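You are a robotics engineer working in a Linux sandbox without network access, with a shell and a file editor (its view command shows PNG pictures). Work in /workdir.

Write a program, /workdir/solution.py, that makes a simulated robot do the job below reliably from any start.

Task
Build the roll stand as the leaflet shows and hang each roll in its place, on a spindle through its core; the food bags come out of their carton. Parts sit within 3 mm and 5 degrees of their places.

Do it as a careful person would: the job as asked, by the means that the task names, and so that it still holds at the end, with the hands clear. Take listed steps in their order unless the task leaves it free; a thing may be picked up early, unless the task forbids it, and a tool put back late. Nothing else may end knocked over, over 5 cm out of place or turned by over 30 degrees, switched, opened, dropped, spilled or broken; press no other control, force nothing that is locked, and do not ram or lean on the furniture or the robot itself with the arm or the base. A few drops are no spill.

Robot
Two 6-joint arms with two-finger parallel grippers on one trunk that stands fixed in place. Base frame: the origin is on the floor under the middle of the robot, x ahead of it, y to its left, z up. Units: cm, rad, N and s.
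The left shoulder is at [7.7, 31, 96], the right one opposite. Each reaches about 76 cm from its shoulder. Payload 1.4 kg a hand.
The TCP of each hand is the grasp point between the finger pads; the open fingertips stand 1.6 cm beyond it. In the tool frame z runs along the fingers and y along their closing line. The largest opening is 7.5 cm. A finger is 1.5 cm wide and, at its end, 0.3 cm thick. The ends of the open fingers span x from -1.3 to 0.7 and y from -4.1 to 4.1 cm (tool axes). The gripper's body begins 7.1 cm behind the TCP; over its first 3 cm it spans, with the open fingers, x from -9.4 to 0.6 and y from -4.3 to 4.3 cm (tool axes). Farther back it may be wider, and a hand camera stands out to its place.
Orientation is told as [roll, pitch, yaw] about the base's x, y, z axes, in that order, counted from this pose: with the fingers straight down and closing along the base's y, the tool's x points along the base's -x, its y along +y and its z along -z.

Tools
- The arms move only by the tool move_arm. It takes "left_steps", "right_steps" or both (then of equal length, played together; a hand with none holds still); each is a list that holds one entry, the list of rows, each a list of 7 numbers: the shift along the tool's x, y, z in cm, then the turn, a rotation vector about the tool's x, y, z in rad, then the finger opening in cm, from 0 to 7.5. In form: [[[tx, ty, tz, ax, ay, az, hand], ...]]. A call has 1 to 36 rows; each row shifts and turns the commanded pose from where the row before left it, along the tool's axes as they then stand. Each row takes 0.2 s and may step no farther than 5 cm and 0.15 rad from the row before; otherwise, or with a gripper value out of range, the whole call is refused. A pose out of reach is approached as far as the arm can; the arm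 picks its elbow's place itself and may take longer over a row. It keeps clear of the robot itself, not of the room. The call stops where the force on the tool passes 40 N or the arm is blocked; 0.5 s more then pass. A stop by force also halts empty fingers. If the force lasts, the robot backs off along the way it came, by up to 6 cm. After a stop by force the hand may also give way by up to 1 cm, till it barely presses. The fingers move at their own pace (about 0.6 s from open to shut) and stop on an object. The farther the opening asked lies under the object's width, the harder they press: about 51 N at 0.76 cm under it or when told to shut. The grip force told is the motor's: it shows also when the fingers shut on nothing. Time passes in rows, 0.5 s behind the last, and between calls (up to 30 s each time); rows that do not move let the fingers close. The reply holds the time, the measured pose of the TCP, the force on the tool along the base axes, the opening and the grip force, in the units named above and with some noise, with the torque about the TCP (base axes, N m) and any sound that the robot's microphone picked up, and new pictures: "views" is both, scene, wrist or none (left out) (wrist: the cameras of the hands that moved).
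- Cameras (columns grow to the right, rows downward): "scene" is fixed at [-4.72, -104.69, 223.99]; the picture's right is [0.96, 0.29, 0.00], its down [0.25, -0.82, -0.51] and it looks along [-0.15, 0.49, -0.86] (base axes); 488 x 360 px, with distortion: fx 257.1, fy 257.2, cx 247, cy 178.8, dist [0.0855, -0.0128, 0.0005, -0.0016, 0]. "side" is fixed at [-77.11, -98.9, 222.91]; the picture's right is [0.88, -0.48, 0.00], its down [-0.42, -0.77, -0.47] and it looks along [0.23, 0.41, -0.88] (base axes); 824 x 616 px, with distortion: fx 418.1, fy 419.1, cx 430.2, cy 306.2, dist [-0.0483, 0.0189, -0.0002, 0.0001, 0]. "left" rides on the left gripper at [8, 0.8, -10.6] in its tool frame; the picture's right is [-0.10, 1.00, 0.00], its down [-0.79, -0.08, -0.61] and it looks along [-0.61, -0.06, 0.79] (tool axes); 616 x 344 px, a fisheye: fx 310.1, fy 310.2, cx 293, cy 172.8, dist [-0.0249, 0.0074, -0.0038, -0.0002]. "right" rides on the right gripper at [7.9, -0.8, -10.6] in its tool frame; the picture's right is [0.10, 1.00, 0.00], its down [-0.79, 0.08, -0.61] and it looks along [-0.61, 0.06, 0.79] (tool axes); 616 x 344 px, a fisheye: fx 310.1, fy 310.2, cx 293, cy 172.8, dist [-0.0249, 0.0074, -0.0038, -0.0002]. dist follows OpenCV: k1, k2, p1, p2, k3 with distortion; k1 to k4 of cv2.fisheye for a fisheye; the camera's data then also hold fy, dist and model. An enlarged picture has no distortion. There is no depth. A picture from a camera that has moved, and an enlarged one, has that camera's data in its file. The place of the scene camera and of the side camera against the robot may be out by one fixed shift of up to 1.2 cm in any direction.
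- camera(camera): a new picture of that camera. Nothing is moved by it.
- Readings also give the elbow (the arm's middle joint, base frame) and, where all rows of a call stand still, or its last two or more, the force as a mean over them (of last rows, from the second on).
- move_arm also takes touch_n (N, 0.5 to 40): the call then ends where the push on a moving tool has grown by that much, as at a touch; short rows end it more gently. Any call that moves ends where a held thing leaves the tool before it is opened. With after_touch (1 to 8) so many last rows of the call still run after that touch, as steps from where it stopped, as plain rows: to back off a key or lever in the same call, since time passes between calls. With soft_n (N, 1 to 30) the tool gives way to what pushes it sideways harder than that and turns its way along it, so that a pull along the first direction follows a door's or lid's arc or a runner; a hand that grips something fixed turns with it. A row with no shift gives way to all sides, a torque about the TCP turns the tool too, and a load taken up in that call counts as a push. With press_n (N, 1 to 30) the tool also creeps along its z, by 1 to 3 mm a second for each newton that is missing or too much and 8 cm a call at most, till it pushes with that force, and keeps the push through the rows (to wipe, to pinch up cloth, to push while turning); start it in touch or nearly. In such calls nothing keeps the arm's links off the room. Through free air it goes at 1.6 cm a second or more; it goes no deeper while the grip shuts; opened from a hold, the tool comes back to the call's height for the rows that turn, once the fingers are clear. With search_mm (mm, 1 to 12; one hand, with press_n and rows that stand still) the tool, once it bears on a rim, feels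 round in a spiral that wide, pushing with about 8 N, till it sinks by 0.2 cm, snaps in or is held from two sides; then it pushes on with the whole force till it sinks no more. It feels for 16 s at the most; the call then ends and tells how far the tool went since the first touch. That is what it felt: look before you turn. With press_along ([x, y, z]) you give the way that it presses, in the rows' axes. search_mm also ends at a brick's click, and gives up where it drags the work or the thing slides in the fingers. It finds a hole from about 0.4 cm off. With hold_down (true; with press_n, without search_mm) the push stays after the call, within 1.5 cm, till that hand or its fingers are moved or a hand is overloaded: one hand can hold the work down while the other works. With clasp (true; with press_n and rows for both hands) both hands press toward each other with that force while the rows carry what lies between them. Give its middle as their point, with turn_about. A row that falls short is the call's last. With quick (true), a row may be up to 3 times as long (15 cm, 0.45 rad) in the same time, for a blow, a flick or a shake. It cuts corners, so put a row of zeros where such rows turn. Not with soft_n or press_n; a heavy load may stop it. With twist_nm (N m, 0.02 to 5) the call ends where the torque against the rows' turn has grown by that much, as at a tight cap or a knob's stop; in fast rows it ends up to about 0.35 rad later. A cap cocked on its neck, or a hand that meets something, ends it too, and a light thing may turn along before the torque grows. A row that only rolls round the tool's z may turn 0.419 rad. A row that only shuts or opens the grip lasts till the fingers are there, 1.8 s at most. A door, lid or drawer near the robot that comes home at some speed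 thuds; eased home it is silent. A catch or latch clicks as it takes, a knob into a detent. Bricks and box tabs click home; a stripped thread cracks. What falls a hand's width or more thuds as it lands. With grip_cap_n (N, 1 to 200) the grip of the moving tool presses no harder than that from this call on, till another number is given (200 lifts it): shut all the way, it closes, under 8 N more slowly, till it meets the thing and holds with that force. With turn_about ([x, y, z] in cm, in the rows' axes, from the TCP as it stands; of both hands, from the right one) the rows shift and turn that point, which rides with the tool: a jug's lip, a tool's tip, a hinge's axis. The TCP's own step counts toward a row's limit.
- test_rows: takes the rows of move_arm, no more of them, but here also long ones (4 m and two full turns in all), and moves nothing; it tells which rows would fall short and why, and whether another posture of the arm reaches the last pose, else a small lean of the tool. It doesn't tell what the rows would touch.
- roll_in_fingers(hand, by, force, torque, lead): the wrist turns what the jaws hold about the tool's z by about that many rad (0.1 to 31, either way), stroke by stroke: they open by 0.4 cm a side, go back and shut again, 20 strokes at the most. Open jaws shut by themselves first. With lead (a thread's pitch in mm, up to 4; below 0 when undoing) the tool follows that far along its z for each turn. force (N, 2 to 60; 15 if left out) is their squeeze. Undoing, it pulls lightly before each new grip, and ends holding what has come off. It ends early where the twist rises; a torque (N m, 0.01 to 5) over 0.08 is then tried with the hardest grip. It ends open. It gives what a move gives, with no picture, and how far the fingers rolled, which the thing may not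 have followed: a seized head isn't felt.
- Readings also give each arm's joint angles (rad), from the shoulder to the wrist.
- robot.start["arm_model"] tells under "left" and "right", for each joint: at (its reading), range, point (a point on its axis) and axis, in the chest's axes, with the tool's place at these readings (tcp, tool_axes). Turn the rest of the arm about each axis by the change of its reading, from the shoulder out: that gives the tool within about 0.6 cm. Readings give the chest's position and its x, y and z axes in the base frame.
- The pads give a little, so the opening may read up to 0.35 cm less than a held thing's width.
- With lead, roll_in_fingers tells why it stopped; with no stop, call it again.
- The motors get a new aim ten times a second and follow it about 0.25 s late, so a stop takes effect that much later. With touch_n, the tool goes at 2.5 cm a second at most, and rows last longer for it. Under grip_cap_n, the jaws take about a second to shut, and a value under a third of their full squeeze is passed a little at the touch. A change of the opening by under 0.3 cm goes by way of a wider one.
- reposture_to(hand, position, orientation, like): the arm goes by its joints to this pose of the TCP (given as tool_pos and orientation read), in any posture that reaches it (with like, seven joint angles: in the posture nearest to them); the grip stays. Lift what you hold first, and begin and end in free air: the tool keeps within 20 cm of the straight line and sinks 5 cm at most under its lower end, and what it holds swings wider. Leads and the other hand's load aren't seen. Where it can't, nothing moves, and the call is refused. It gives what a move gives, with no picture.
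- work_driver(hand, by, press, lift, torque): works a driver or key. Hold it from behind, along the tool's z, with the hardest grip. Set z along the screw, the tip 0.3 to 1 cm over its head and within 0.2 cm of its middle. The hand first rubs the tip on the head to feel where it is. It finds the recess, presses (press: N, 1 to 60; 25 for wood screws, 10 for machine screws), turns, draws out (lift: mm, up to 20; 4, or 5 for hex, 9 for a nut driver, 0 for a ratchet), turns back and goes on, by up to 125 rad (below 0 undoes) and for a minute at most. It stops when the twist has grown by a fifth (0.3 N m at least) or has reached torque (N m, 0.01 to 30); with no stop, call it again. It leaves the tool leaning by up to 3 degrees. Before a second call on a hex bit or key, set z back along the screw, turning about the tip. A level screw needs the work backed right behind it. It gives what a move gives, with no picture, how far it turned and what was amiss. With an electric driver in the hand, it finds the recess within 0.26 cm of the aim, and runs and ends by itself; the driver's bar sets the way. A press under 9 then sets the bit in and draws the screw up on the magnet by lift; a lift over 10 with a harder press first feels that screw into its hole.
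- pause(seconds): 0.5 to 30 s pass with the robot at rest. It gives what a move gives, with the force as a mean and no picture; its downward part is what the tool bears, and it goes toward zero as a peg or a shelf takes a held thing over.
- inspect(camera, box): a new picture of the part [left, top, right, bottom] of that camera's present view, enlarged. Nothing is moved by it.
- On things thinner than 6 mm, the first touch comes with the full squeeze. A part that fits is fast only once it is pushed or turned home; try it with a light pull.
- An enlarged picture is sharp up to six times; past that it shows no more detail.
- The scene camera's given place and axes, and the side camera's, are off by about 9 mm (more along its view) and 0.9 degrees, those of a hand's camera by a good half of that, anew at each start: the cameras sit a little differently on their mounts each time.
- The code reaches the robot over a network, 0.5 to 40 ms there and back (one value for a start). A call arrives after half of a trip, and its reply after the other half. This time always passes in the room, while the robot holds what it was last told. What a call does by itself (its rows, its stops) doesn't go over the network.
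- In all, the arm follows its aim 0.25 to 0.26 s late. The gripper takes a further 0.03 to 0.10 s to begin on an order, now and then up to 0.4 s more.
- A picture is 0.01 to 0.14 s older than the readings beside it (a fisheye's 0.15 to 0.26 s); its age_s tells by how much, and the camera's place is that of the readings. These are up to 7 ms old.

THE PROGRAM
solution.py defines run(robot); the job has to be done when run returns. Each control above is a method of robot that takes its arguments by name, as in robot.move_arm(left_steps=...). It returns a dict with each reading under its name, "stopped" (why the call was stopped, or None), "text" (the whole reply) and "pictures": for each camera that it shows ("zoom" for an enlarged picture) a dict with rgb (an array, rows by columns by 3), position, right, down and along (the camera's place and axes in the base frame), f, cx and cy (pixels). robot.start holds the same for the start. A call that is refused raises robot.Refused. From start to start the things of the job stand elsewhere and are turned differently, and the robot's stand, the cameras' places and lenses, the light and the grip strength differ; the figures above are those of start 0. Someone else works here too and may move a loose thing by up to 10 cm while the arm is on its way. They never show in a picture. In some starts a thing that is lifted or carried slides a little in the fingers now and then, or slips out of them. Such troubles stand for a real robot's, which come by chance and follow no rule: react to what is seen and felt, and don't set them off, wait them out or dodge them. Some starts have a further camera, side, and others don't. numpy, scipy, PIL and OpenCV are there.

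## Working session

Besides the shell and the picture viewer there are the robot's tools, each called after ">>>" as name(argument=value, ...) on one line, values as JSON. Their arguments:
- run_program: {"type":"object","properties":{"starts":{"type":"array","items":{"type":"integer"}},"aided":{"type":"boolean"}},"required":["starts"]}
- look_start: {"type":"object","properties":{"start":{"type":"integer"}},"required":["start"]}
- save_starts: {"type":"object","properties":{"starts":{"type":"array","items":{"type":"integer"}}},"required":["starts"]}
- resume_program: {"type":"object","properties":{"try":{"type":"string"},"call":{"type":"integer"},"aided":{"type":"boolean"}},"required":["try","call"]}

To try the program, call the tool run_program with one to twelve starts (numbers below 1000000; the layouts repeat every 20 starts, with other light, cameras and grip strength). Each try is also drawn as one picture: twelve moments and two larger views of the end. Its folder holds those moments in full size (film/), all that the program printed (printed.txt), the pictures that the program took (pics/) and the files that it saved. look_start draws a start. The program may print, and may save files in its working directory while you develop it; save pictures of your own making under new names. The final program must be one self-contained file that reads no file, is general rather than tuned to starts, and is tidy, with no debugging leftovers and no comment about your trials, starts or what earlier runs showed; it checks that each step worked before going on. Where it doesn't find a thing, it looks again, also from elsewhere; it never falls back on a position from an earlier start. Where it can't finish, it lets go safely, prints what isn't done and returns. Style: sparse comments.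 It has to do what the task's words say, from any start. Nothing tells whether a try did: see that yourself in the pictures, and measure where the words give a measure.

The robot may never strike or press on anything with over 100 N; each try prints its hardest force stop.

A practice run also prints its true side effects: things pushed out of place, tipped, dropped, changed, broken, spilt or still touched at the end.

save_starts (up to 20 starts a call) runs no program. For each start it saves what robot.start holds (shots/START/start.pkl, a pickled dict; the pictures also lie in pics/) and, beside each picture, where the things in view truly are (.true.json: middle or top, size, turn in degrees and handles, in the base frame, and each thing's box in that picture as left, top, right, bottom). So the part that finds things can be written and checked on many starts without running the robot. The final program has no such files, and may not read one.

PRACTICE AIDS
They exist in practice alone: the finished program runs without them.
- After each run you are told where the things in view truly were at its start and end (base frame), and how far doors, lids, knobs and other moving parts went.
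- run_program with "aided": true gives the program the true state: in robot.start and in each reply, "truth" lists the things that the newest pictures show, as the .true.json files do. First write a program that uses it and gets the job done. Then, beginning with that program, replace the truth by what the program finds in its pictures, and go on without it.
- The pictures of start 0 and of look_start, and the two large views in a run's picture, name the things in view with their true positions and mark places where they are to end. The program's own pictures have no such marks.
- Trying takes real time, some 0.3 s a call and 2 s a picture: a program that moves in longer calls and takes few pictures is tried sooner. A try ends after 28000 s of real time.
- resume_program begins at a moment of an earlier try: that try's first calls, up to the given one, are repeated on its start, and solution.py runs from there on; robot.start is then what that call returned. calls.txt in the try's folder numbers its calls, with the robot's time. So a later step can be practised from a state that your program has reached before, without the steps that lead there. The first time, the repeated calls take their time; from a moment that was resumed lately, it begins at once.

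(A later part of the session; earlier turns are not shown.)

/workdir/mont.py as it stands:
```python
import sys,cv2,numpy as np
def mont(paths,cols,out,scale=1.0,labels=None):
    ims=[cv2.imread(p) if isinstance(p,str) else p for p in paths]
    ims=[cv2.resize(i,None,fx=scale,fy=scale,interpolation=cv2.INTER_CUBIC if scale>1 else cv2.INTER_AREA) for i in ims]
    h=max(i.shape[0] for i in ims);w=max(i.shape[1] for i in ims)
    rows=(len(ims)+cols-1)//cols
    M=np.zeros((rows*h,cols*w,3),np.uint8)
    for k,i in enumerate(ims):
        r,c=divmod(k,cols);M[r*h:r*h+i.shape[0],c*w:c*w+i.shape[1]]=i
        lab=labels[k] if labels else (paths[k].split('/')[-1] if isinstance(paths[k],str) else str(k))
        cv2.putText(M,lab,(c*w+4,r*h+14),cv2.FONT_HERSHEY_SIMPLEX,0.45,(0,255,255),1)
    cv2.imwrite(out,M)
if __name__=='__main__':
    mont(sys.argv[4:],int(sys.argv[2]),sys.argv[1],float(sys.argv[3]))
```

```bash
cd /workdir && for s in 2 5 8 9 10 14 19; do python3 lg.py 023_start$s 0 | grep -v "STEP\|RECOVER" | cut -c1-110 | awk '{printf "%s; ", $0} END {print ""}' | sed 's/PRINT Setback://g; s/TAKE //g; s/right/R/g; s/left/L/g; s/ z0.[34]//g; s/ s-\?0.0//g' | cut -c1-2300; echo; done
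```

```text
== runs/023_start2/log.txt; 0 find_board; 10 FOUND base (0.1,0,0|0,0,0); 13 FOUND carton (0.5,-40.6,0|0,0,0); 13 FOUND silver (0,-33.3,1.8|0,0,179); 13 FOUND brown (0,-18.8,2.3|0,0,0); 13 FOUND blue (0,-26.1,2|0,0,180); 13 FOUND white (-5.5,-40.6,2.3|0,0,0); 13 L panel x1.2 z6.6 l0.3; 39 R panel x1.2 z6.6 l0.4; 67 L panel x1.2 z6.6 l0.3; 95 L rail x4.5 z2.1 l0.0; 107 R rail x-0.6 z1.6 l-0.1 s-1.6; 111 RELOCATE rail (-0.05,0.01,-0.01|0.2,0,0) -> True -> 1; 135 L rail x0.0 z2.1 l0.2; 161 R silver x-3.0 l-0.0; 171 L spindle x-12.3 l0.4; 181 thread silver spindle; 185 WRONG silver (-18,-10.4,17.4) tilt 1 h 3.7 err (-0.3,-0.4,0.7|-0.4); 189 WRONG silver (-18,-10.4,17.4) tilt 1 h 3.7 err (-0.3,-0.4,0.7|-0.3); 193  the spindle does not run into the silver roll.; 196 WRONG silver (-18.6,-10.3,17.4) tilt 2 h 4.3 err (-0.3,-0.5,0.7|-0.0) -> True -> 1; 197 WRONG silver (-18.6,-10.3,17.4) tilt 2 h 4.3 err (-0.3,-0.5,0.6|0.3); 197 WRONG spindle (-3,10.8,17.4) tilt 63 h 1.9 err (-0.5,0.4,0.3|-2.3); 197 RELOCATE silver (-0.6,0.13,-0.53|0,5.3,1.3); 197 WRONG silver (-18.6,-10.3,17.4) tilt 2 h 4.3 err (-0.8,-1,0.1|1.8); 198 WRONG silver (-18.6,-10.3,17.4) tilt 2 h 4.3 err (-0.8,-1,0.1|1.9) -> True -> 1; 198 thread silver spindle; 202 WRONG silver (-19.2,-8.5,24.3) tilt 7 h 5.6 err (-0.7,-0.9,0.3|0.7); 206 WRONG silver (-19.2,-8.5,24.3) tilt 7 h 5.6 err (-0.7,-0.9,0.4|0.5); 213 hang R silver roll; 217 WRONG silver (8.3,1.4,14.7) tilt 17 h 4.8 err (-0.1,-1.1,0.2|0.0); 251 R brown x-3.0 l0.4; 261 L spindle x-12.3 l0.4; 265  the spindle is not where it was.; 269 L spindle x-12.3 l0.4; 273 RELOCATE spindle (0,0,0|0,0,0) -> True -> 1; 278 thread brown spindle; 292 hang R brown roll; 324 R blue x-3.0 l0.4; 334 L spindle x-12.3 l0.4; 338 RELOCATE spindle (0,0,0|0,0,0) -> False; 340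 RELOCATE spindle (0,0,0|0,0,0) -> False; 342 RELOCATE spindle (0,0,0|0,0,0) -> False; 344 RELOCATE spindle (0,0,0|0,0,0) -> False -> 0; 344 forget spindle; 344  the spindle is not where it was.; 348 RELOCATE base (0,0,0|0,0,0) -> False; 356 FOUND spindle (-0.1,18,1.9|0,0,0); 356 L spindle x-12.3 l0.5 s-0.3; 360 RELOCATE spindle (0,0,0|0,0,0) -> True -> 1; 366 thread blue spindle; 380 hang R blue roll; 395 unpack white; 395 R white x-8.5 l0.4; 409 R white x-4.0 l0.3; 413 RELOCATE white (0,0,0.18|0,-0.7,0.1) 

== runs/023_start5/log.txt; 0 find_board; 10 FOUND base (-0.3,2.5,0|0,0,-1); 10 FOUND carton (0.3,-40.7,0|0,0,1); 10 FOUND silver (0,-33.4,1.7|0,0,0); 10 FOUND brown (0,-19,2.2|0,0,0); 10 FOUND blue (0,-26.3,1.8|0,0,0); 13 FOUND white (-5.5,-40.7,2.4|0,0,0); 13 L panel x1.2 z6.6 l0.4; 44 L panel x1.2 z6.6 l0.3; 68 L rail x4.5 z2.1 l0.2; 78 R rail x0.6 z1.6 l-0.0 s-1.6; 108 L rail x0.0 z2.1 l0.2; 112 RELOCATE rail (-0.01,0,0.01|0,0,0) -> True -> 1; 133 R silver x-1.0 l0.4; 143 L spindle x-12.3 l0.5; 154 thread silver spindle; 168 hang R silver roll; 193 R brown x-3.0 l0.4; 202 L spindle x-12.3 l0.5; 211 thread brown spindle; 212 reply stopped in row 22 (L hand): the held thing L the tool; the commanded pose is now the measured ; 212 forget spindle; 212  the spindle slipped out of the L hand.; 213 reply None ['heard: thud, thud']; 216 RELOCATE brown (0.2,0.01,-0.03|0,0.1,0) -> True -> 1; 223 FOUND spindle (0,17.9,1.9|0,0,180); 223 L spindle x-12.3 l0.5 s-0.3; 232 thread brown spindle; 246 hang R brown roll; 281 R blue x-3.0 l0.4; 290 reply stopped in row 4 (R hand): the held thing L the tool; the commanded pose is now the measured ; 290 forget blue; 290  the blue slipped out of the R hand.; 293 RELOCATE base (0.12,0.04,-0.01|0,0,0.1) -> False; 298 FOUND blue (-0.6,-25.9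,1.9|0,0,0); 298 R blue x-3.0 l0.4; 309 L spindle x-12.3 z1.1 l0.5 s-0.3; 319 thread blue spindle; 334 hang R blue roll; 350 unpack white; 350 move_carton (0.8,-40.8,0|0,0,34); 350 R carton x-2.0 z3.4 l0.2; 360 put_down R; 368 R white x-8.5 l0.4; 381 WRONG white (-8.1,-47.3,2.2) tilt 2 h 4.5 err (-0.5,-0.2,0.6|0.7); 384 R white x-4.0 l0.3; 388 WRONG white (-7.9,-48,1.8) tilt 15 h 6.8 err (-1,-0.5,0.2|0.2); 388 RELOCATE white (-9.43,0.01,-0.09|0,-1,0); 388 WRONG white (-7.9,-48,1.8) tilt 15 h 6.8 err (-8.9,-5.7,-0.5|0.2); 388  the white is not where it was.; 391 RELOCATE base (0.03,0.03,-0.01|0.1,-0.1,0) -> True -> 1; 391 unpack white; 391 R white x-3.0 l0.0; 395 WRONG white (-7.9,-48,1.8) tilt 15 h 6.8 err (-8.6,-5.6,-0.6|0.5); 401  the fingers did not close on the white.; 404 RELOCATE base (0.01,0.02,-0.02|0,0,0) -> True -> 1; 404 unpack white; 404 R white x-3.0 l0.0; 408 WRONG white (-7.6,-47.9,1.8) tilt 16 h 6.8 err (-8.7,-5.6,-0.7|0.3); 414  the fingers did not close on the white.; 417 RELOCAT

== runs/023_start8/log.txt; 0 find_board; 10 FOUND base (0.1,-0.1,0|0,0,0); 10 FOUND carton (0.4,-40.7,0|0,0,1); 10 FOUND silver (0.1,-33.6,1.7|0,0,0); 10 FOUND brown (0,-18.9,2.2|0,0,0); 10 FOUND blue (0,-26.2,1.9|0,0,0); 13 FOUND white (-4.2,-47.2,0.8|0,0,0); 13 WRONG white (-2.4,-51.5,0.9) tilt 90 h 4.1 err (-1.9,4.3,-0.1|8.4); 13 L panel x-4.7 z5.4 l0.7; 42 L panel x1.2 z6.6 l0.3; 70 L rail x4.5 z2.1 l0.2; 74 RELOCATE rail (-0.04,0,0.02|0,0,0) -> True -> 1; 81 R rail x0.6 z1.6 l-0.0 s-1.6; 85 RELOCATE rail (0.03,0.04,0|1,0,0.1) -> True -> 1; 111 L rail x0.0 z2.1 l0.2; 141 R silver x-1.0 l0.4; 151 L spindle x-12.3 l0.6; 160 thread silver spindle; 174 hang R silver roll; 194 R brown x-3.0 l0.4; 205 L spindle x-12.3 l0.6; 215 thread brown spindle; 229 hang R brown roll; 244 R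 blue x-3.0 l0.4; 253 reply stopped in row 4 (R hand): the held thing L the tool; the commanded pose is now the measured ; 253 forget blue; 253  the blue slipped out of the R hand.; 259 FOUND blue (-0.6,-26.3,1.8|0,0,0); 259 R blue x-3.0 l0.5; 269 L spindle x-12.3 l0.6; 278 thread blue spindle; 279 reply stopped in row 9 (L hand): the held thing L the tool; the commanded pose is now the measured o; 279 forget spindle; 279  the spindle slipped out of the L hand.; 282 put_back R; 282 put_down R; 294 FOUND spindle (2.6,25.1,1.8|0,0,-8); 294 R blue x-3.0 l0.5; 304 L spindle x-12.3 l0.7 s-0.3; 314 thread blue spindle; 327 hang R blue roll; 344 L spindle x-12.3 l0.6 s-0.3; 354  no hand can bring the white to its place.; 358 RELOCATE base (0,0,0|0,0,0) -> True -> 1; 358  no hand can bring the white to its place.; 361 put_back L; 361 put_down L; 371 L spindle x-12.3 l0.6; 380  no hand can bring the white to its place.; 383 RELOCATE spindle (-0.01,-0.01,0.04|0,-0.2,-0.1) -> False; 386  no hand can bring the white to its place.; 389 put_back L; 389 put_down L; 398 L spindle x-12.3 l0.7 s-0.3; 409  no hand can bring the white to its place.; 413  no hand can bring the white to its place.; 416 put_back L; 416 put_down L; 425 L spindle x-12.3 l0.6; 436  no hand can bring the white to its place.; 440  no hand can bring the white to its place.; 440 put_back L; 440 put_down L; 450 PRINT Not done: white roll.; 

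== runs/023_start9/log.txt; 0 find_board; 9 FOUND base (0,0,0|0,0,0); 12 FOUND carton (0.3,-40.7,0|0,0,0); 12 FOUND silver (-0.1,-33.4,1.8|0,0,0); 12 FOUND brown (0,-18.9,2.2|0,0,0); 12 FOUND blue (7.2,-25.9,2|0,0,0); 12 FOUND white (-5.5,-40.7,2.3|0,0,0); 12 L panel x1.2 z6.6 l0.3; 39 L panel x1.2 z6.6 l0.3; 65 L rail x0.0 z2.1 l0.3; 90 L rail x0.0 z2.1 l0.2; 94 RELOCATE rail (-0.07,0,0.04|0,0,0) -> True -> 1; 116 R silver x-2.0 l0.2; 125 L spindle x-6.1 l0.2; 129 RELOCATE spindle (0.21,-0.01,-0.1|0,-0.1,0) -> True -> 1; 134 thread silver spindle; 150 centre silver spindle; 151 L spindle x-12.3 l0.7; 165 hang R silver roll; 197 R brown x-3.0 l0.4; 207 L spindle x-6.1 l0.2; 211 RELOCATE spindle (0.06,0,-0.06|0,-0.2,0) -> True -> 1; 217 thread brown spindle; 231 centre brown spindle; 233 L spindle x-12.3 l0.7; 246 hang R brown roll; 264 R blue x-3.0 l0.4; 274 L spindle x-6.1 l0.2; 278 RELOCATE spindle (0.09,0,-0.05|0,-0.1,0) -> True -> 1; 284 thread blue spindle; 298 centre blue spindle; 300 L spindle x-12.3 l0.7; 304 RELOCATE spindle (0.08,-0.01,-0.07|0,0.1,0) -> True -> 1; 313 hang R blue roll; 329 unpack white; 329 move_carton (-3.5,-40.8,0|0,0,56); 329 R carton x-2.0 z3.4 l0.2; 339 put_down R; 347 R white x-8.5 l0.4; 359 WRONG white (-9.8,-50,2.2) tilt 0 h 4.1 err (-0.2,-0.2,0.7|0.5); 362 R white x-4.0 l0.2; 366 WRONG white (-9.7,-50.2,1.7) tilt 6 h 6.0 err (-0.4,-0.6,0.4|0.3); 366 RELOCATE white (-9.32,0.01,-0.13|0,-0.5,0); 366 WRONG white (-9.7,-50.2,1.7) tilt 6 h 6.0 err (-5.7,-8.3,0.1|0.2); 366  the white is not where it was.; 369 unpack white; 369 R white x-3.0 l0.0; 373 WRONG white (-9.7,-50.2,1.7) tilt 6 h 6.0 err (-5.8,-8.5,0.2|0.5); 373 RELOCATE white (0,0,0|0,0,0) -> True -> 1; 380  the fingers did not close on the white.; 383 unpack white; 383 R white x-3.0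 l0.0; 387 WRONG white (-9.6,-50.1,1.7) tilt 6 h 6.0 err (-5.4,-8.1,-0.3|1.0); 387 RELOCATE white (-1.02,0.12,0.01|0,-1.5,-0.9); 387 WRONG white (-9.6,-50.1,1.7) tilt 6 h 6.0 err (-6.1,-8.9,-0.3|0.1); 396  the fingers did not close on the white.; 399 unpack white; 399 R white x-3.0 l0.0; 403 WRONG white (-9.6,-50.1,1.7) tilt 6 h 6.0 err (-6.2,-8.9,-0.4|-0.1); 410  the fingers did not close on the white.; 413 unpack white; 413 R white x-3.0 l0.0; 417 WRONG white (-9.6,-50.1,1.7) tilt 6 h 6.0 err

== runs/023_start10/log.txt; 0 find_board; 10 FOUND base (0,0.1,-0.1|0,0,0); 10 FOUND carton (0.2,-40.2,0|0,0,0); 10 FOUND silver (0,-33.3,1.6|0,0,0); 10 FOUND brown (0,-18.8,2|0,0,0); 10 FOUND blue (4.5,-26.6,1.7|0,0,10); 10 FOUND white (-14.8,-39.7,1.9|0,0,88); 10 L panel x1.2 z6.6 l0.3; 34 R panel x1.2 z6.6 l0.3; 61 L panel x1.2 z6.6 l0.3; 85 R rail x-3.0 z2.1 l0.7; 90 RELOCATE rail (0.08,0.01,-0.03|0.1,-0.1,0) -> True -> 1; 121 L rail x0.0 z2.1 l0.2; 125 RELOCATE rail (-0.05,0,0.04|0,0,0) -> True -> 1; 131  no free way for the R hand.; 151 R silver x-1.0 l0.4; 161 L spindle x-6.1 l0.6; 165 RELOCATE spindle (0,-0.01,-0.11|0,0,0) -> True -> 1; 171 thread silver spindle; 185 centre silver spindle; 186 L spindle x-12.3 l0.7; 201 hang R silver roll; 216 R brown x-3.0 l0.4; 225 L spindle x-6.1 l0.6; 229 RELOCATE spindle (0,-0.01,-0.08|0,0.1,0) -> True -> 1; 234 thread brown spindle; 249 centre brown spindle; 251 L spindle x-12.3 l0.7; 265 hang R brown roll; 282 R blue x-3.0 l0.4; 291 L spindle x-6.1 l0.6; 295 RELOCATE spindle (0,-0.01,-0.08|0,0.1,0) -> True -> 1; 300 thread blue spindle; 316 centre blue spindle; 317 L spindle x-12.3 l0.7; 331 hang R blue roll; 346 R white x-3.0 l0.2; 356 L spindle x-6.1 l0.6 s-0.3; 360 RELOCATE spindle (0,-0.03,-0.07|0,0.1,-0.1) -> True -> 1; 365 thread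 white spindle; 381 centre white spindle; 383 L spindle x-12.3 l0.7; 387 RELOCATE spindle (0.04,0,-0.01|0,0,0) -> True -> 1; 396 hang R white roll; 428 PRINT The stand is built and the rolls hang.; 

== runs/023_start14/log.txt; 0 find_board; 10 FOUND base (-3.2,0.5,0|0,0,-1); 10 FOUND carton (0.2,-40.6,0|0,0,1); 10 FOUND silver (-4.1,-33.5,1.7|0,0,0); 10 FOUND brown (0,-19,2.1|0,0,0); 10 FOUND blue (0,-26.3,1.8|0,0,0); 13 FOUND white (-5.6,-40.7,2.3|0,0,0); 13 L panel x-4.7 z5.4 l0.7; 42 L panel x1.2 z6.6 l0.3; 67 L rail x-6.0 z2.1 l0.3; 79 R rail x-7.5 z2.1 l0.7; 105 L rail x0.0 z2.1 l0.2; 109 RELOCATE rail (-0.04,0,0.02|0,0,0) -> True -> 1; 132 R silver x-5.0 l0.4; 141 L spindle x-12.3 l0.5; 151 thread silver spindle; 164 hang R silver roll; 197 R brown x-3.0 l0.5; 207 L spindle x-12.3 l0.5; 216 thread brown spindle; 230 hang R brown roll; 244 R blue x-3.0 l0.4; 253 L spindle x-12.3 l0.5; 263 thread blue spindle; 277 hang R blue roll; 291 unpack white; 291 move_carton (0.9,-40.8,0|0,0,4); 291 R carton x-2.0 z3.4 l0.2; 301 put_down R; 309 R white x-8.5 l0.4; 323 R white x-5.0 l0.1; 338 L spindle x-12.3 z1.1 l0.4 s-0.3; 347 thread white spindle; 363 hang R white roll; 390 PRINT The stand is built and the rolls hang.; 

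== runs/023_start19/log.txt; 0 find_board; 10 FOUND base (-0.2,-0.1,0.1|0,0,0); 10 FOUND carton (-0.3,-41.3,0|0,0,-1); 22 FOUND silver (-0.8,-48.1,0.4|0,0,175); 22 FOUND brown (-0.3,-18.9,2.1|0,0,0); 22 FOUND blue (-0.3,-26.3,1.7|0,0,0); 22 FOUND white (-15,-41.4,1.9|0,0,93); 22 L panel x0.0 z6.4 l0.6; 52 L panel x1.2 z6.6 l0.3; 77 L rail x0.0 z2.1 l0.5; 81 RELOCATE rail (0.02,0,-0.02|0,0,0) -> True -> 1; 104 L rail x0.0 z2.1 l0.2; 129 R spindle x-4.0 z1.1 l0.1; 141 L spindle x-12.3 l0.6; 152 R silver x-3.0 l0.1; 161 thread silver spindle; 176 hang R silver roll; 193 R spindle x2.0 z1.1 l-0.2; 198 RELOCATE spindle (0,0,-0.15|0,-0.2,0) -> True -> 1; 209 L spindle x-12.3 l0.7; 221 R brown x-3.0 l0.3; 225 WRONG brown (3,-18.9,2.2) tilt 6 h 4.8 err (-1.8,-0.1,0.4|-0.5); 232 thread brown spindle; 236 WRONG brown (-4.1,-12.3,18.9) tilt 5 h 5.4 err (-0.5,-0.9,0.1|-0.1); 239 WRONG brown (-4.1,-12.2,18.9) tilt 5 h 5.3 err (-0.4,-0.8,0.2|-0.3); 246 hang R brown roll; 263 R spindle x4.0 l-0.2; 276 L spindle x-12.3 l0.6; 287 R blue x-3.0 l0.3; 297 thread blue spindle; 311 hang R blue roll; 327 R spindle x-2.0 z1.1 l0.3 s0.4; 338 L spindle x-12.3 l0.7; 351 R white x-1.0 l-0.0; 360 thread white spindle; 375 hang R white roll; 402 forget panel; 402  the R panel does not sit in its place.; 408 FOUND panel (-0.1,-11.3,1.7|0,0,0); 408  the R panel is out of place under the rails.; 411  the R panel is out of place under the rails.; 414  the R panel is out of place under the rails.; 417  the R panel is out of place under the rails.; 420  the R panel is out of place under the rails.; 423  the R panel is out of place under the rails.; 426  the R panel is out of place under the rails.; 428 PRINT Not done: R panel.; 
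```

```bash
cd /workdir && python3 lg.py 023_start2 2 181 207 | grep -v "^[0-9]* \*\(left\|right\)\|jaws\|rise"
```

```text
== runs/023_start2/log.txt
181 thread silver spindle
181 line_up silver (-12.3,0,0.4|-180,23,-180) 26.10
181 go left (50.2,15.4,92.2|100,4,35) ->  off (-0.04,0.01,-0.02|0.4,-0.2,0.1) F -2,-1,3 w 1.09
182 go right (27.3,-21.5,92.3|179,0,-122) ->  off (0.02,-0.03,0.18|0,-0.3,0.1) F 2,0,-1 w 3.51
183 show left (44.9,7,92.5|100,4,35)
183 go left (32.5,2.6,92.4|100,4,35) ->  off (-0.03,0.02,-0.1|-0.1,0.1,-0.3) F 4,-3,-5 w 1.09
185 fit39 1.5s 542:0.93 547:0.93
185 *spindle (0,-0.04,0.02|0,-0.3,-0.3) 79:0.98 26:0.90
185 *silver (-0.34,0,0.36|0,-1.4,0.2) 51:0.80 18:0.62
185 WRONG silver (-18,-10.4,17.4) tilt 1 h 3.7 err (-0.3,-0.4,0.7|-0.4)
185 =SEEN spindle (-20.4,0.5,17.6) tilt 64 h 1.7 err (-0.1,0.2,0.1|0.0)
185 go left (49,13.4,93.8|100,3,36) ->  off (0.04,0.02,-0.24|0.2,0.3,0.3) F -4,0,3 w 1.09
186 settle left (49,13.4,93.8|100,3,36) 0.25 22
189 fit40 1.8s 676:0.73 494:0.93
189 *silver (0,0,-0.01|0,0.5,0) 28:0.91 2:0.00
189 WRONG silver (-18,-10.4,17.4) tilt 1 h 3.7 err (-0.3,-0.4,0.7|-0.3)
189 =SEEN spindle (-3.5,10.4,18.9) tilt 64 h 2.1 err (-0.1,0.1,0|-0.4)
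189 run_in silver spindle (0,0,0|80,0,-180) 0.00
189 slide left (44,5.6,93.1|100,3,36) ->  off (0.49,0.32,0.63|-1.1,-0.8,1.5) F 2,0,2 w 1.09
190 slide left (39.5,-1.5,93|100,3,36) ->  off (0.78,0.63,0.17|-0.1,-0.4,2.2) F 0,2,2 w 1.09
191 slide left (35.3,-8.2,92.8|100,3,36) ->  off (1.11,0.74,0.39|-0.5,-0.6,2.9) F 2,2,2 w 1.09
192 slide left (48.5,13.8,92.1|100,6,36) ->  off (0.11,0.13,0.03|0,0.1,0) F -2,0,0 w 1.09
193 !! run_in the spindle does not run into the silver roll
193 PRINT Setback: the spindle does not run into the silver roll.
193 RECOVER 1 t=504
195 seek right spindle
196 fit41 1.5s 512:0.91 675:0.71
196 *spindle (-0.03,0.13,-0.21|0,1.3,0.5) 25:0.95 11:1.00
196 =SEEN spindle (-3.1,10.8,17.4) tilt 63 h 1.9 err (-0.5,0.3,0.3|-2.6)
196 WRONG silver (-18.6,-10.3,17.4) tilt 2 h 4.3 err (-0.3,-0.5,0.7|-0.0) -> True -> 1
196 seek left silver
197 fit42 1.7s 677:0.72 513:0.92
197 *silver (0.03,0.02,-0.12|0,1.6,0.2) 32:0.90 2:1.00
197 WRONG silver (-18.6,-10.3,17.4) tilt 2 h 4.3 err (-0.3,-0.5,0.6|0.3)
197 WRONG spindle (-3,10.8,17.4) tilt 63 h 1.9 err (-0.5,0.4,0.3|-2.3)
197 RELOCATE silver (-0.6,0.13,-0.53|0,5.3,1.3)
197 fit43 1.6s 674:0.72 528:0.91
197 *silver (-0.08,0.01,-0.03|0,0.3,0.1) 42:0.83 3:1.00
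197 WRONG silver (-18.6,-10.3,17.4) tilt 2 h 4.3 err (-0.8,-1,0.1|1.8)
197 =SEEN spindle (-3,10.8,17.4) tilt 63 h 1.9 err (-0.4,0.4,0.3|-2.0) -> True -> 1
197 seek left base
198 fit44 1.5s 665:0.72
198 *base (0.02,-0.04,-0.02|0,0,0.1) 375:0.87 108:0.79
198 =SEEN base (0,0,1.4) tilt 0 h 2.8 err (0,-0.1,0.1|0.2)
198 =SEEN spindle (-3,10.8,17.4) tilt 63 h 1.9 err (-0.4,0.5,0.3|-1.7)
198 WRONG silver (-18.6,-10.3,17.4) tilt 2 h 4.3 err (-0.8,-1,0.1|1.9) -> True -> 1
198 STEP t=518
198 load silver roll
198 thread silver spindle
198 line_up silver (-12.1,-0.1,0.2|180,25,180) 26.10
198 go left (54,12.2,98.9|103,6,24) ->  off (0.04,0.09,-0.21|0.1,0.2,0.1) F 0,0,-3 w 1.09
199 go right (25.7,-19.2,99.1|175,7,-135) ->  off (-0.05,-0.12,-0.02|-0.1,0.3,0.2) F 0,0,-3 w 3.51
200 show left (47.1,4.8,98.7|103,6,24)
200 go left (35.1,0.8,89.8|103,6,24) ->  off (0.15,-0.06,-0.18|0.2,0.2,-0.3) F 1,-1,0 w 1.09
202 fit45 1.3s 476:0.87 543:0.93
202 *spindle (0.34,-0.13,-0.63|0,1.8,-0.4) 57:1.00 17:1.00
202 *silver (0.12,-0.13,0.45|0,-4,-1.1) 83:0.78 29:0.53
202 WRONG silver (-19.2,-8.5,24.3) tilt 7 h 5.6 err (-0.7,-0.9,0.3|0.7)
202 =SEEN spindle (-19.2,-0.4,14.6) tilt 59 h 1.9 err (0,0,0.1|-0.6)
202 go left (53.2,10.4,101.8|105,3,21) ->  off (-0.05,0.01,0.2|0,-0.2,0) F -2,1,0 w 1.09
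203 settle left (53.2,10.4,101.8|105,3,21) 0.25 22
206 fit46 2.0s 883:0.89 535:0.93
206 *silver (0,-0.01,0.06|0,-0.4,-0.1) 37:0.84 5:0.72
206 WRONG silver (-19.2,-8.5,24.3) tilt 7 h 5.6 err (-0.7,-0.9,0.4|0.5)
206 =SEEN spindle (-1.2,8.9,26.4) tilt 60 h 3.2 err (0,-0.1,0.1|-0.1)
206 run_in silver spindle (0,0,0|80,0,-180) -0.20
206 slide left (47.2,3.8,101.4|105,3,21) ->  off (-0.16,0.09,-0.31|0.2,0.4,-0.4) F 2,0,-1 w 1.09
207 slide left (40.9,-2.7,100.8|105,3,21)
```

```bash
cd /workdir && python3 mont.py v/m.png 2 0.8 runs/023_start2/fit039.jpg runs/023_start2/fit040.jpg
```

```text
(no output)
```

View /workdir/v/m.png

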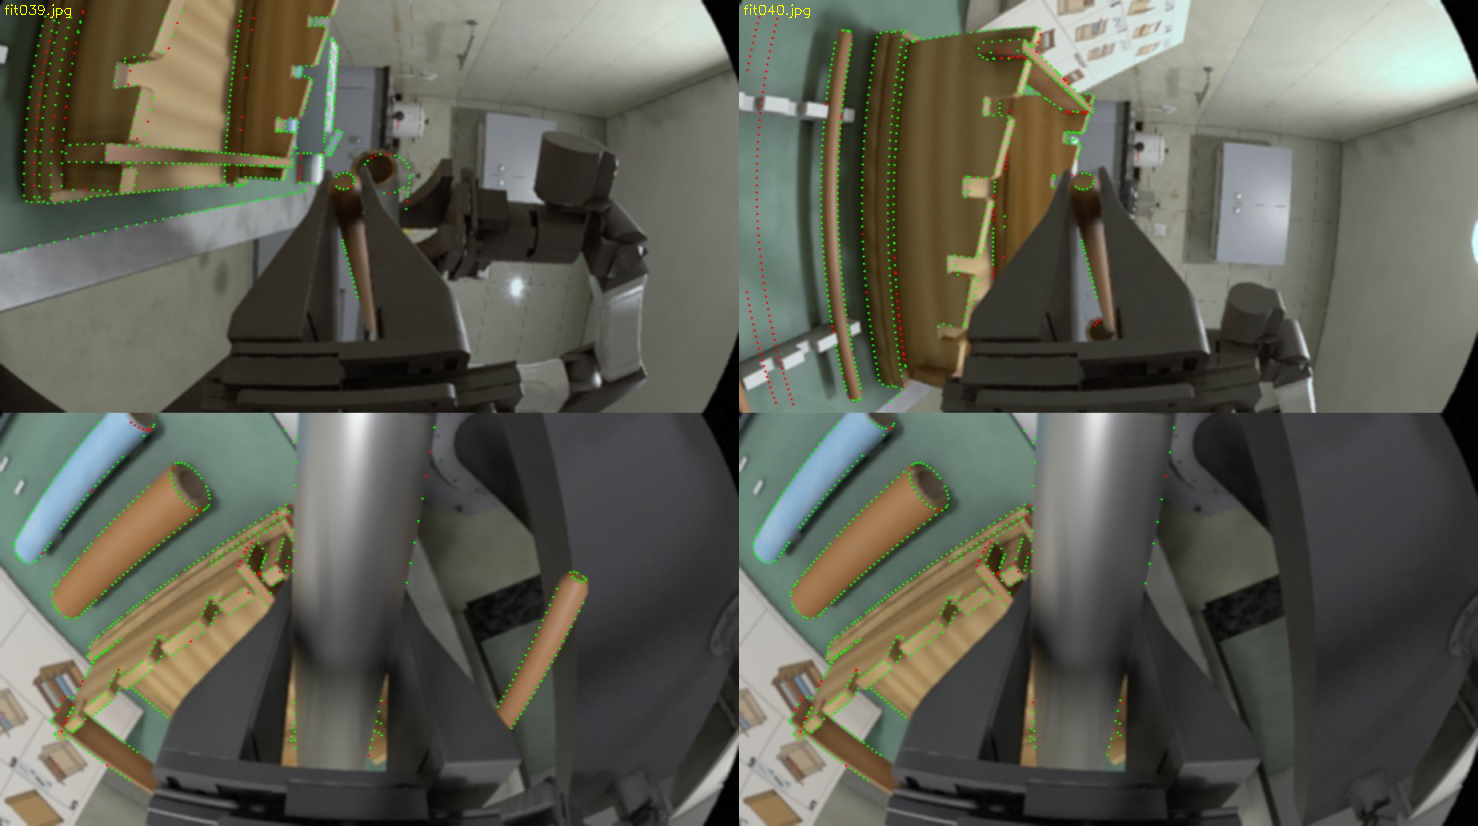

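```bash
cd /workdir && python3 lg.py 023_start5 2 207 213 | grep -v "^[0-9]* \*"; python3 lg.py 023_start8 2 274 282 | grep -v "^[0-9]* \*"; python3 lg.py 023_start8 2 250 254 | grep -v "^[0-9]* \*";  sed -n '211,214p' runs/023_start5/calls.txt | cut -c1-300; ls runs/023_start5/film
```

```text
== runs/023_start5/log.txt
207 settle left (33.3,27.8,79.6|180,29,176) 0.25
208 slide left (33.3,27.8,77|180,29,176) ->  off (-0.04,-0.03,-0.04|0,0.3,0.2) F 0,0,2 w 2.66
209 settle left (33.3,27.8,76.9|180,29,176) 0.20 5
209 jaws left 0 -> w 1.07
210 lift left
210 slide left (33.2,27.8,79.9|180,29,176) ->  off (-0.03,-0.03,-0.07|0,0,-0.1) F 0,0,-2 w 1.07
211 thread brown spindle
211 line_up brown (-12.3,0,0.4|180,29,180) 26.10
211 go left (20,27,92.8|-154,26,128)
212 reply stopped in row 22 (left hand): the held thing left the tool; the commanded pose is now the measured one ['heard: thud', 'stopped in row 22 (left hand): the held thing left the tool; the comm
212 forget spindle
212 !! go the spindle slipped out of the left hand
212 PRINT Setback: the spindle slipped out of the left hand.
212 RECOVER 1 t=500
213 reply None ['heard: thud, thud']
213 rise left 1.50
== runs/023_start8/log.txt
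274 settle left (35.3,25.4,79.6|180,34,178) 0.25
275 slide left (35.3,25.4,77|180,34,178) ->  off (-0.11,-0.05,-0.06|0.4,0.3,-0.1) F 2,0,1 w 2.73
276 settle left (35.3,25.4,76.9|180,34,178) 0.20 5
276 jaws left 0 -> w 1.07
277 lift left
277 slide left (35.2,25.4,80|180,34,178) ->  off (-0.13,-0.05,-0.15|0,0.2,-0.1) F 0,1,-1 w 1.07
278 thread blue spindle
278 line_up blue (-12.4,0,0.5|180,34,180) 26.10
278 go left (37.3,22.8,94.1|164,33,85)
279 reply stopped in row 9 (left hand): the held thing left the tool; the commanded pose is now the measured one ['stopped in row 9 (left hand): the held thing left the tool; the commanded pose is now
279 forget spindle
279 !! go the spindle slipped out of the left hand
279 PRINT Setback: the spindle slipped out of the left hand.
279 RECOVER 2 t=648
280 rise left 1.50
281 rise right 1.50
281 seek left blue
282 fit52 1.3s 727:0.92 439:0.93
282 =SEEN blue (-1.5,-26.3,4) tilt 2 h 4.4 err (0,-0.1,0.2|-0.3) -> True -> 1
282 put_back right
282 put_down right
282 go right (43.4,-21.5,80.3|180,29,179)
== runs/023_start8/log.txt
250 slide right (43.1,-28.9,77.3|-180,23,179) ->  off (0,0.03,-0.02|-0.1,-0.1,0.1) F 0,0,2 w 5.6
251 settle right (43.1,-28.9,77.1|-180,23,179) 0.20 5
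251 jaws right 0 -> w 3.61
252 lift right
252 slide right (43,-28.8,80.1|180,23,179)
253 reply stopped in row 4 (right hand): the held thing left the tool; the commanded pose is now the measured one ['stopped in row 4 (right hand): the held thing left the tool; the commanded pose is n
253 forget blue
253 !! slide the blue slipped out of the right hand
253 PRINT Setback: the blue slipped out of the right hand.
253 RECOVER 1 t=603
254 rise left 1.50
211 494.7 s move_arm
212 500.2 s move_arm
213 501.1 s move_arm
214 502.1 s move_arm
00_0s.png
01_50s.png
02_84s.png
03_115s.png
04_175s.png
05_254s.png
06_358s.png
07_500s.png
08_697s.png
09_822s.png
10_962s.png
11_1097s.png
```

View /workdir/runs/023_start5/film.png

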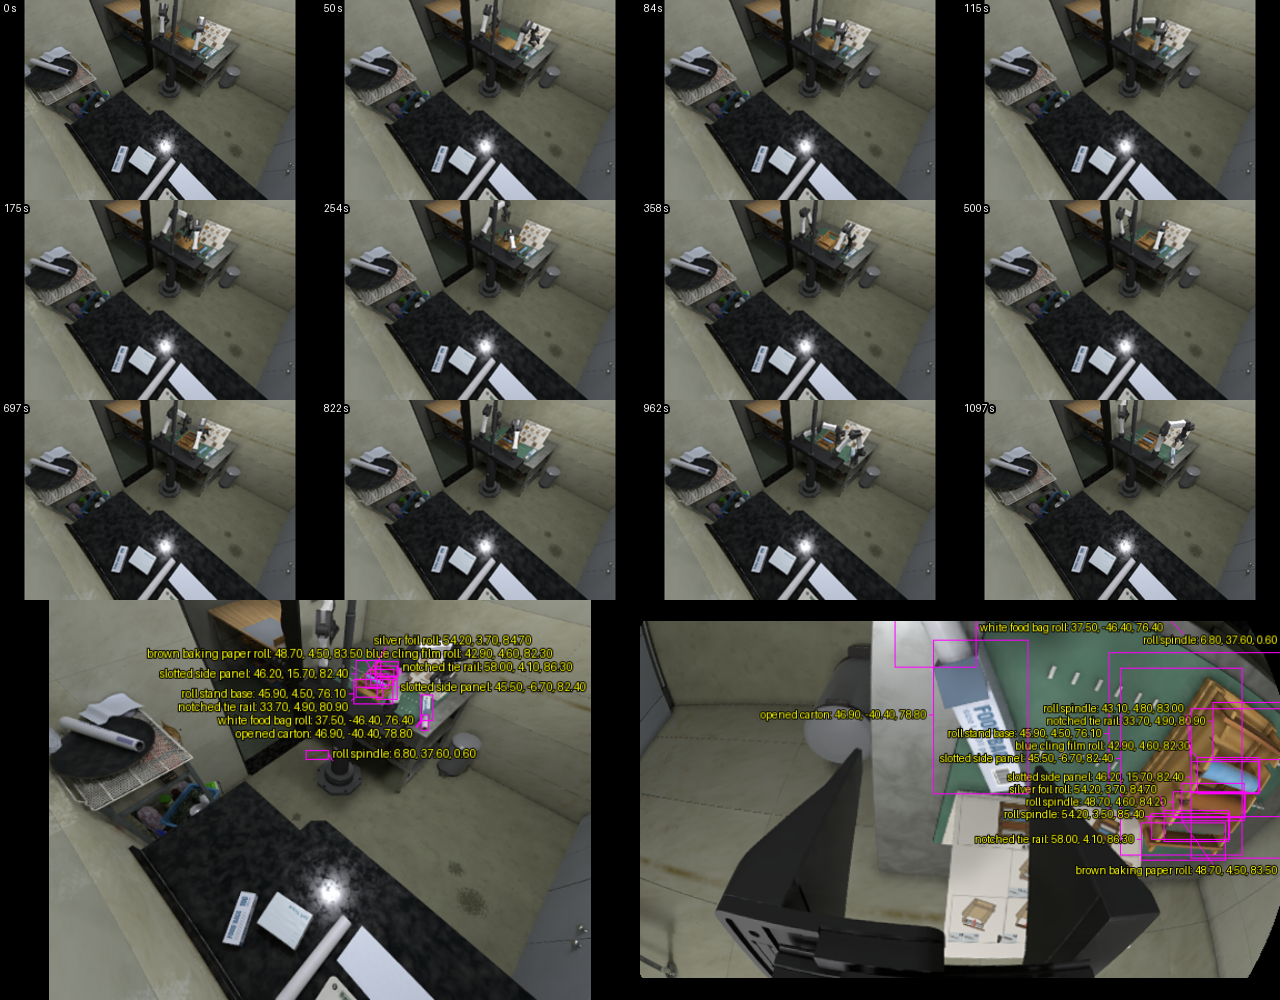

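```bash
cd /workdir && python3 lg.py 023_start2 2 261 274 | grep -v "^[0-9]* \*\(left\|right\)\|jaws\|rise\|settle" | cut -c1-120; python3 lg.py 023_start2 0 413 470 | cut -c1-120;  python3 lg.py 023_start2 2 334 345 | grep  "fit\|spindle\|go" | cut -c1-120
```

```text
== runs/023_start2/log.txt
261 TAKE left spindle x-12.3 z0.4 l0.4 s0.0
262 go left (33.5,16.2,81.4|180,23,-178) ->  off (0.02,-0.09,0.12|0,0.1,0.1) F -4,3,0 w 7.48
264 seek left spindle
265 fit59 0.6s 609:0.72
265 *spindle (0,0,0|0,0,0) 71:0.01 12:0.00
265 fit60 0.6s 539:0.86
265 *spindle (-0.07,3.26,0.05|0,0,-0.1) 47:1.00 10:1.00
265 =SEEN spindle (0,27.8,1.8) tilt 15 h 1.5 err (0,0,0|0.1)
265 =SEEN brown (-0.8,-18.9,4.4) tilt 1 h 4.7 err (-0.2,0,0.4|-0.0) -> True -> 1
265 !! load the spindle is not where it was
265 PRINT Setback: the spindle is not where it was.
265 RECOVER 1 t=654
267 seek left brown
268 fit61 1.3s 537:0.84 471:0.81
268 *brown (-0.02,0.02,-0.09|0,-0.4,0.3) 47:0.93 25:0.84
268 =SEEN brown (-0.7,-18.9,4.5) tilt 1 h 4.8 err (-0.2,-0.1,0.1|0.3) -> True -> 1
268 seek left base
269 fit62 0.7s 537:0.86
269 *base (0.07,-0.11,-0.05|-0.1,0.1,0) 340:0.85 130:0.79
269 =SEEN base (0,0,1.4) tilt 0 h 2.8 err (0.1,-0.2,0|-0.0)
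269 =SEEN brown (-0.7,-18.9,4.5) tilt 1 h 4.8 err (-0.2,-0.1,0.1|0.3) -> True -> 1
269 STEP t=661
269 load brown roll
269 TAKE left spindle x-12.3 z0.4 l0.4 s0.0
270 go left (33.3,19.5,81.4|180,23,-178) ->  off (0.13,-0.07,0.08|-0.1,-0.1,-0.1) F 1,0,-1 w 7.48
272 seek left spindle
273 fit63 0.7s 467:0.86
273 *spindle (-0.03,0.03,0|0,0,-0.1) 36:1.00 4:1.00
273 =SEEN spindle (0,27.8,1.8) tilt 15 h 1.5 err (0,0.1,0|0.2)
273 =SEEN brown (-0.7,-18.9,4.5) tilt 1 h 4.8 err (-0.2,-0.1,0.1|0.3)
273 RELOCATE spindle (0,0,0|0,0,0) -> True -> 1
== runs/023_start2/log.txt
413 RELOCATE white (0,0,0.18|0,-0.7,0.1) -> True -> 1
421 TAKE left spindle x-12.3 z0.4 l0.5 s-0.3
425 RELOCATE spindle (0,0,0|0,0,0) -> False
427 RELOCATE spindle (0,0,0|0,0,0) -> False
429 RELOCATE spindle (0,0,0|0,0,0) -> False
431 WRONG spindle (-2.8,0.1,8.3) tilt 15 h 1.5 err (2.6,13.8,-6|1.0)
431 RELOCATE spindle (1.66,-0.56,-0.7|0,3,-2.4)
431 WRONG spindle (2.6,0.1,9.5) tilt 15 h 1.4 err (-1.1,13.3,-7.8|-1.8)
431 PRINT Setback: the spindle is not where it was.
431 RECOVER 1 t=1030
435 STEP t=1038
435 TAKE left spindle x-12.3 z0.9 l0.6 s-0.6
439 WRONG spindle (2.6,0.1,9.5) tilt 15 h 1.4 err (-1,13.2,-7.9|-1.7)
439 RELOCATE spindle (10.43,-0.1,-0.13|0,-0.3,0.1)
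439 WRONG spindle (8.3,0,10.7) tilt 75 h 1.5 err (4,12.7,-9.8|-1.7)
439 PRINT Setback: the spindle is not where it was.
439 RECOVER 2 t=1047
442 put_back right
442 put_down right
451 STEP t=1070
451 TAKE right white x-3.0 z0.3 l0.2 s0.0
461 PRINT Setback: no hand can bring the spindle to its place.
461 RECOVER 3 t=1090
465 STEP t=1096
465 PRINT Setback: no hand can bring the spindle to its place.
465 RECOVER 4 t=1096
468 put_back right
468 put_down right
334 TAKE left spindle x-12.3 z0.4 l0.4 s0.0
335 go left (33.3,19.5,81.4|-180,23,-178) ->  off (-0.18,0.06,-0.11|0,0.4,0) F 5,-1,-3 w 7.48
337 seek left spindle
338 fit72 0.9s 480:0.73
338 *spindle (-0.01,0.04,-0.01|0,0,0.1) 68:0.01 12:0.01
338 fit73 0.9s 484:0.71
338 *spindle (-0.02,0.08,0|0,0,-0.1) 71:0.01 13:0.00
338 =TRUE spindle (0,17.9,1.8) tilt 15 h 1.5 err (0,9.9,0|0.1)
338 RELOCATE spindle (0,0,0|0,0,0) -> False
338 go left (51.8,14.5,89.8|161,-8,94) ->  off (-0.04,0.19,0.11|-0.1,-0.2,0.2) F -6,4,-1 w 7.48
340 fit74 0.6s 587:0.67
340 *spindle (-0.01,0.06,0|0,0,0.1) 129:0.01 11:0.01
340 fit75 0.6s 591:0.66
340 *spindle (-0.06,0.08,0|0,0,0.2) 129:0.01 12:0.00
340 =TRUE spindle (0,17.9,1.8) tilt 15 h 1.5 err (0,9.9,0|0.1)
340 RELOCATE spindle (0,0,0|0,0,0) -> False
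340 go left (36.7,14.9,88.6|-171,-8,99) ->  off (0.09,0.1,-0.05|0.3,0.4,0) F 1,1,0 w 7.48
342 fit76 0.5s 617:0.67
342 *spindle (0.01,-0.02,0|0,0,-0.3) 133:0.02 11:0.01
342 fit77 0.6s 613:0.68
342 *spindle (0.03,0.09,0|0,0,0.2) 131:0.02 11:0.01
342 =TRUE spindle (0,17.9,1.8) tilt 15 h 1.5 err (0,9.9,0|0.1)
342 RELOCATE spindle (0,0,0|0,0,0) -> False
342 go left (51.1,13.8,87.9|-164,-5,-107) ->  off (-0.13,-0.14,0|-0.1,0.2,-0.2) F -4,0,-1 w 7.48
344 fit78 0.2s 359:0.62
344 *spindle (0,0.01,0|0,0,0.1) 126:0.02 9:0.00
344 fit79 0.2s 358:0.62
344 *spindle (0.01,0.02,0|0,0,0.1) 126:0.02 9:0.00
344 =TRUE spindle (0,17.9,1.8) tilt 15 h 1.5 err (0,9.9,0|0.1)
344 RELOCATE spindle (0,0,0|0,0,0) -> False -> 0
344 forget spindle
344 !! load the spindle is not where it was
344 PRINT Setback: the spindle is not where it was.
```

```bash
cd /workdir && python3 lg.py 023_start8 3 10 13 | grep -A1 "white\|scan\|fit" | grep -v "^--\|~\|\*" | cut -c1-120 | tail -42; ls runs/023_start8/pics | head -14
```

```text
10 fit3 0.3s 118:0.98 82:0.90 81:1.00
10 fit4 0.8s 511:0.94
10 find white .
10 try_place white . . -> 0.13 (-4.6,-40.8,2.3|0,0,1)
10 try_place white . . -> 0.08 (0,-18.9,2|0,0,0)
10 try_place white . . -> 0.3 (-0.1,-26.1,2|0,0,0)
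10 try_place white . . -> 0.29 (0,-33.2,1.8|0,1,0)
10 try_place white . . -> 0.06 (-17.7,-3.5,2|0,0,116)
10 try_place white . . -> 0.06 (-18.2,4,2|0,0,72)
10 try_place white . . -> 0.08 (-17.8,9.7,2|0,0,72)
10 try_place white . . -> 0.05 (-17.6,7.5,2|0,0,71)
10 try_place white . . -> 0.06 (-17,-16.5,2|0,0,111)
10 scan .
10 jaws right 7.50 -> w 7.51
13 fit5 0.2s 266:0.98
13 try_place white . . -> 0.05 (-4.7,-40.8,2.2|0,0,1)
13 try_place white . . -> 0.08 (0,-18.9,2|0,0,0)
13 try_place white . . -> 0.3 (-0.1,-26,2|0,0,0)
13 try_place white . . -> 0.3 (0,-33.4,1.7|0,1,-1)
13 try_place white . . -> 0.38 (-1.3,-47.6,0.8|0,0,174)
13 try_place white . . -> 0.63 (-4.2,-47.2,0.8|0,0,0)
13 try_place white . . -> 0.51 (-6.3,-47.4,0.9|0,0,-2)
13 try_place white . . -> 0.63 (0.6,-47.2,0.8|0,0,0)
13 try_place white . . -> 0.61 (-9.3,-47.2,0.8|0,0,0) -> True
13 FOUND white (-4.2,-47.2,0.8|0,0,0)
13 WRONG white (-2.4,-51.5,0.9) tilt 90 h 4.1 err (-1.9,4.3,-0.1|8.4)
13 STEP t=38
000_left.json
000_left.png
000_right.json
000_right.png
000_scene.json
000_scene.png
000_side.json
000_side.png
004_left.json
004_left.png
006_zoom.json
006_zoom.png
007_zoom.json
007_zoom.png
```

```bash
cd /workdir && ls runs/023_start8/pics | grep "^0[01]" | grep png | tr '\n' ' '; python3 mont.py v/m.png 2 0.8 runs/023_start8/fit002.jpg runs/023_start8/fit004.jpg runs/023_start8/fit005.jpg
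```

```text
000_left.png 000_right.png 000_scene.png 000_side.png 004_left.png 006_zoom.png 007_zoom.png 011_right.png 012_zoom.png 013_zoom.png 017_right.png 
```

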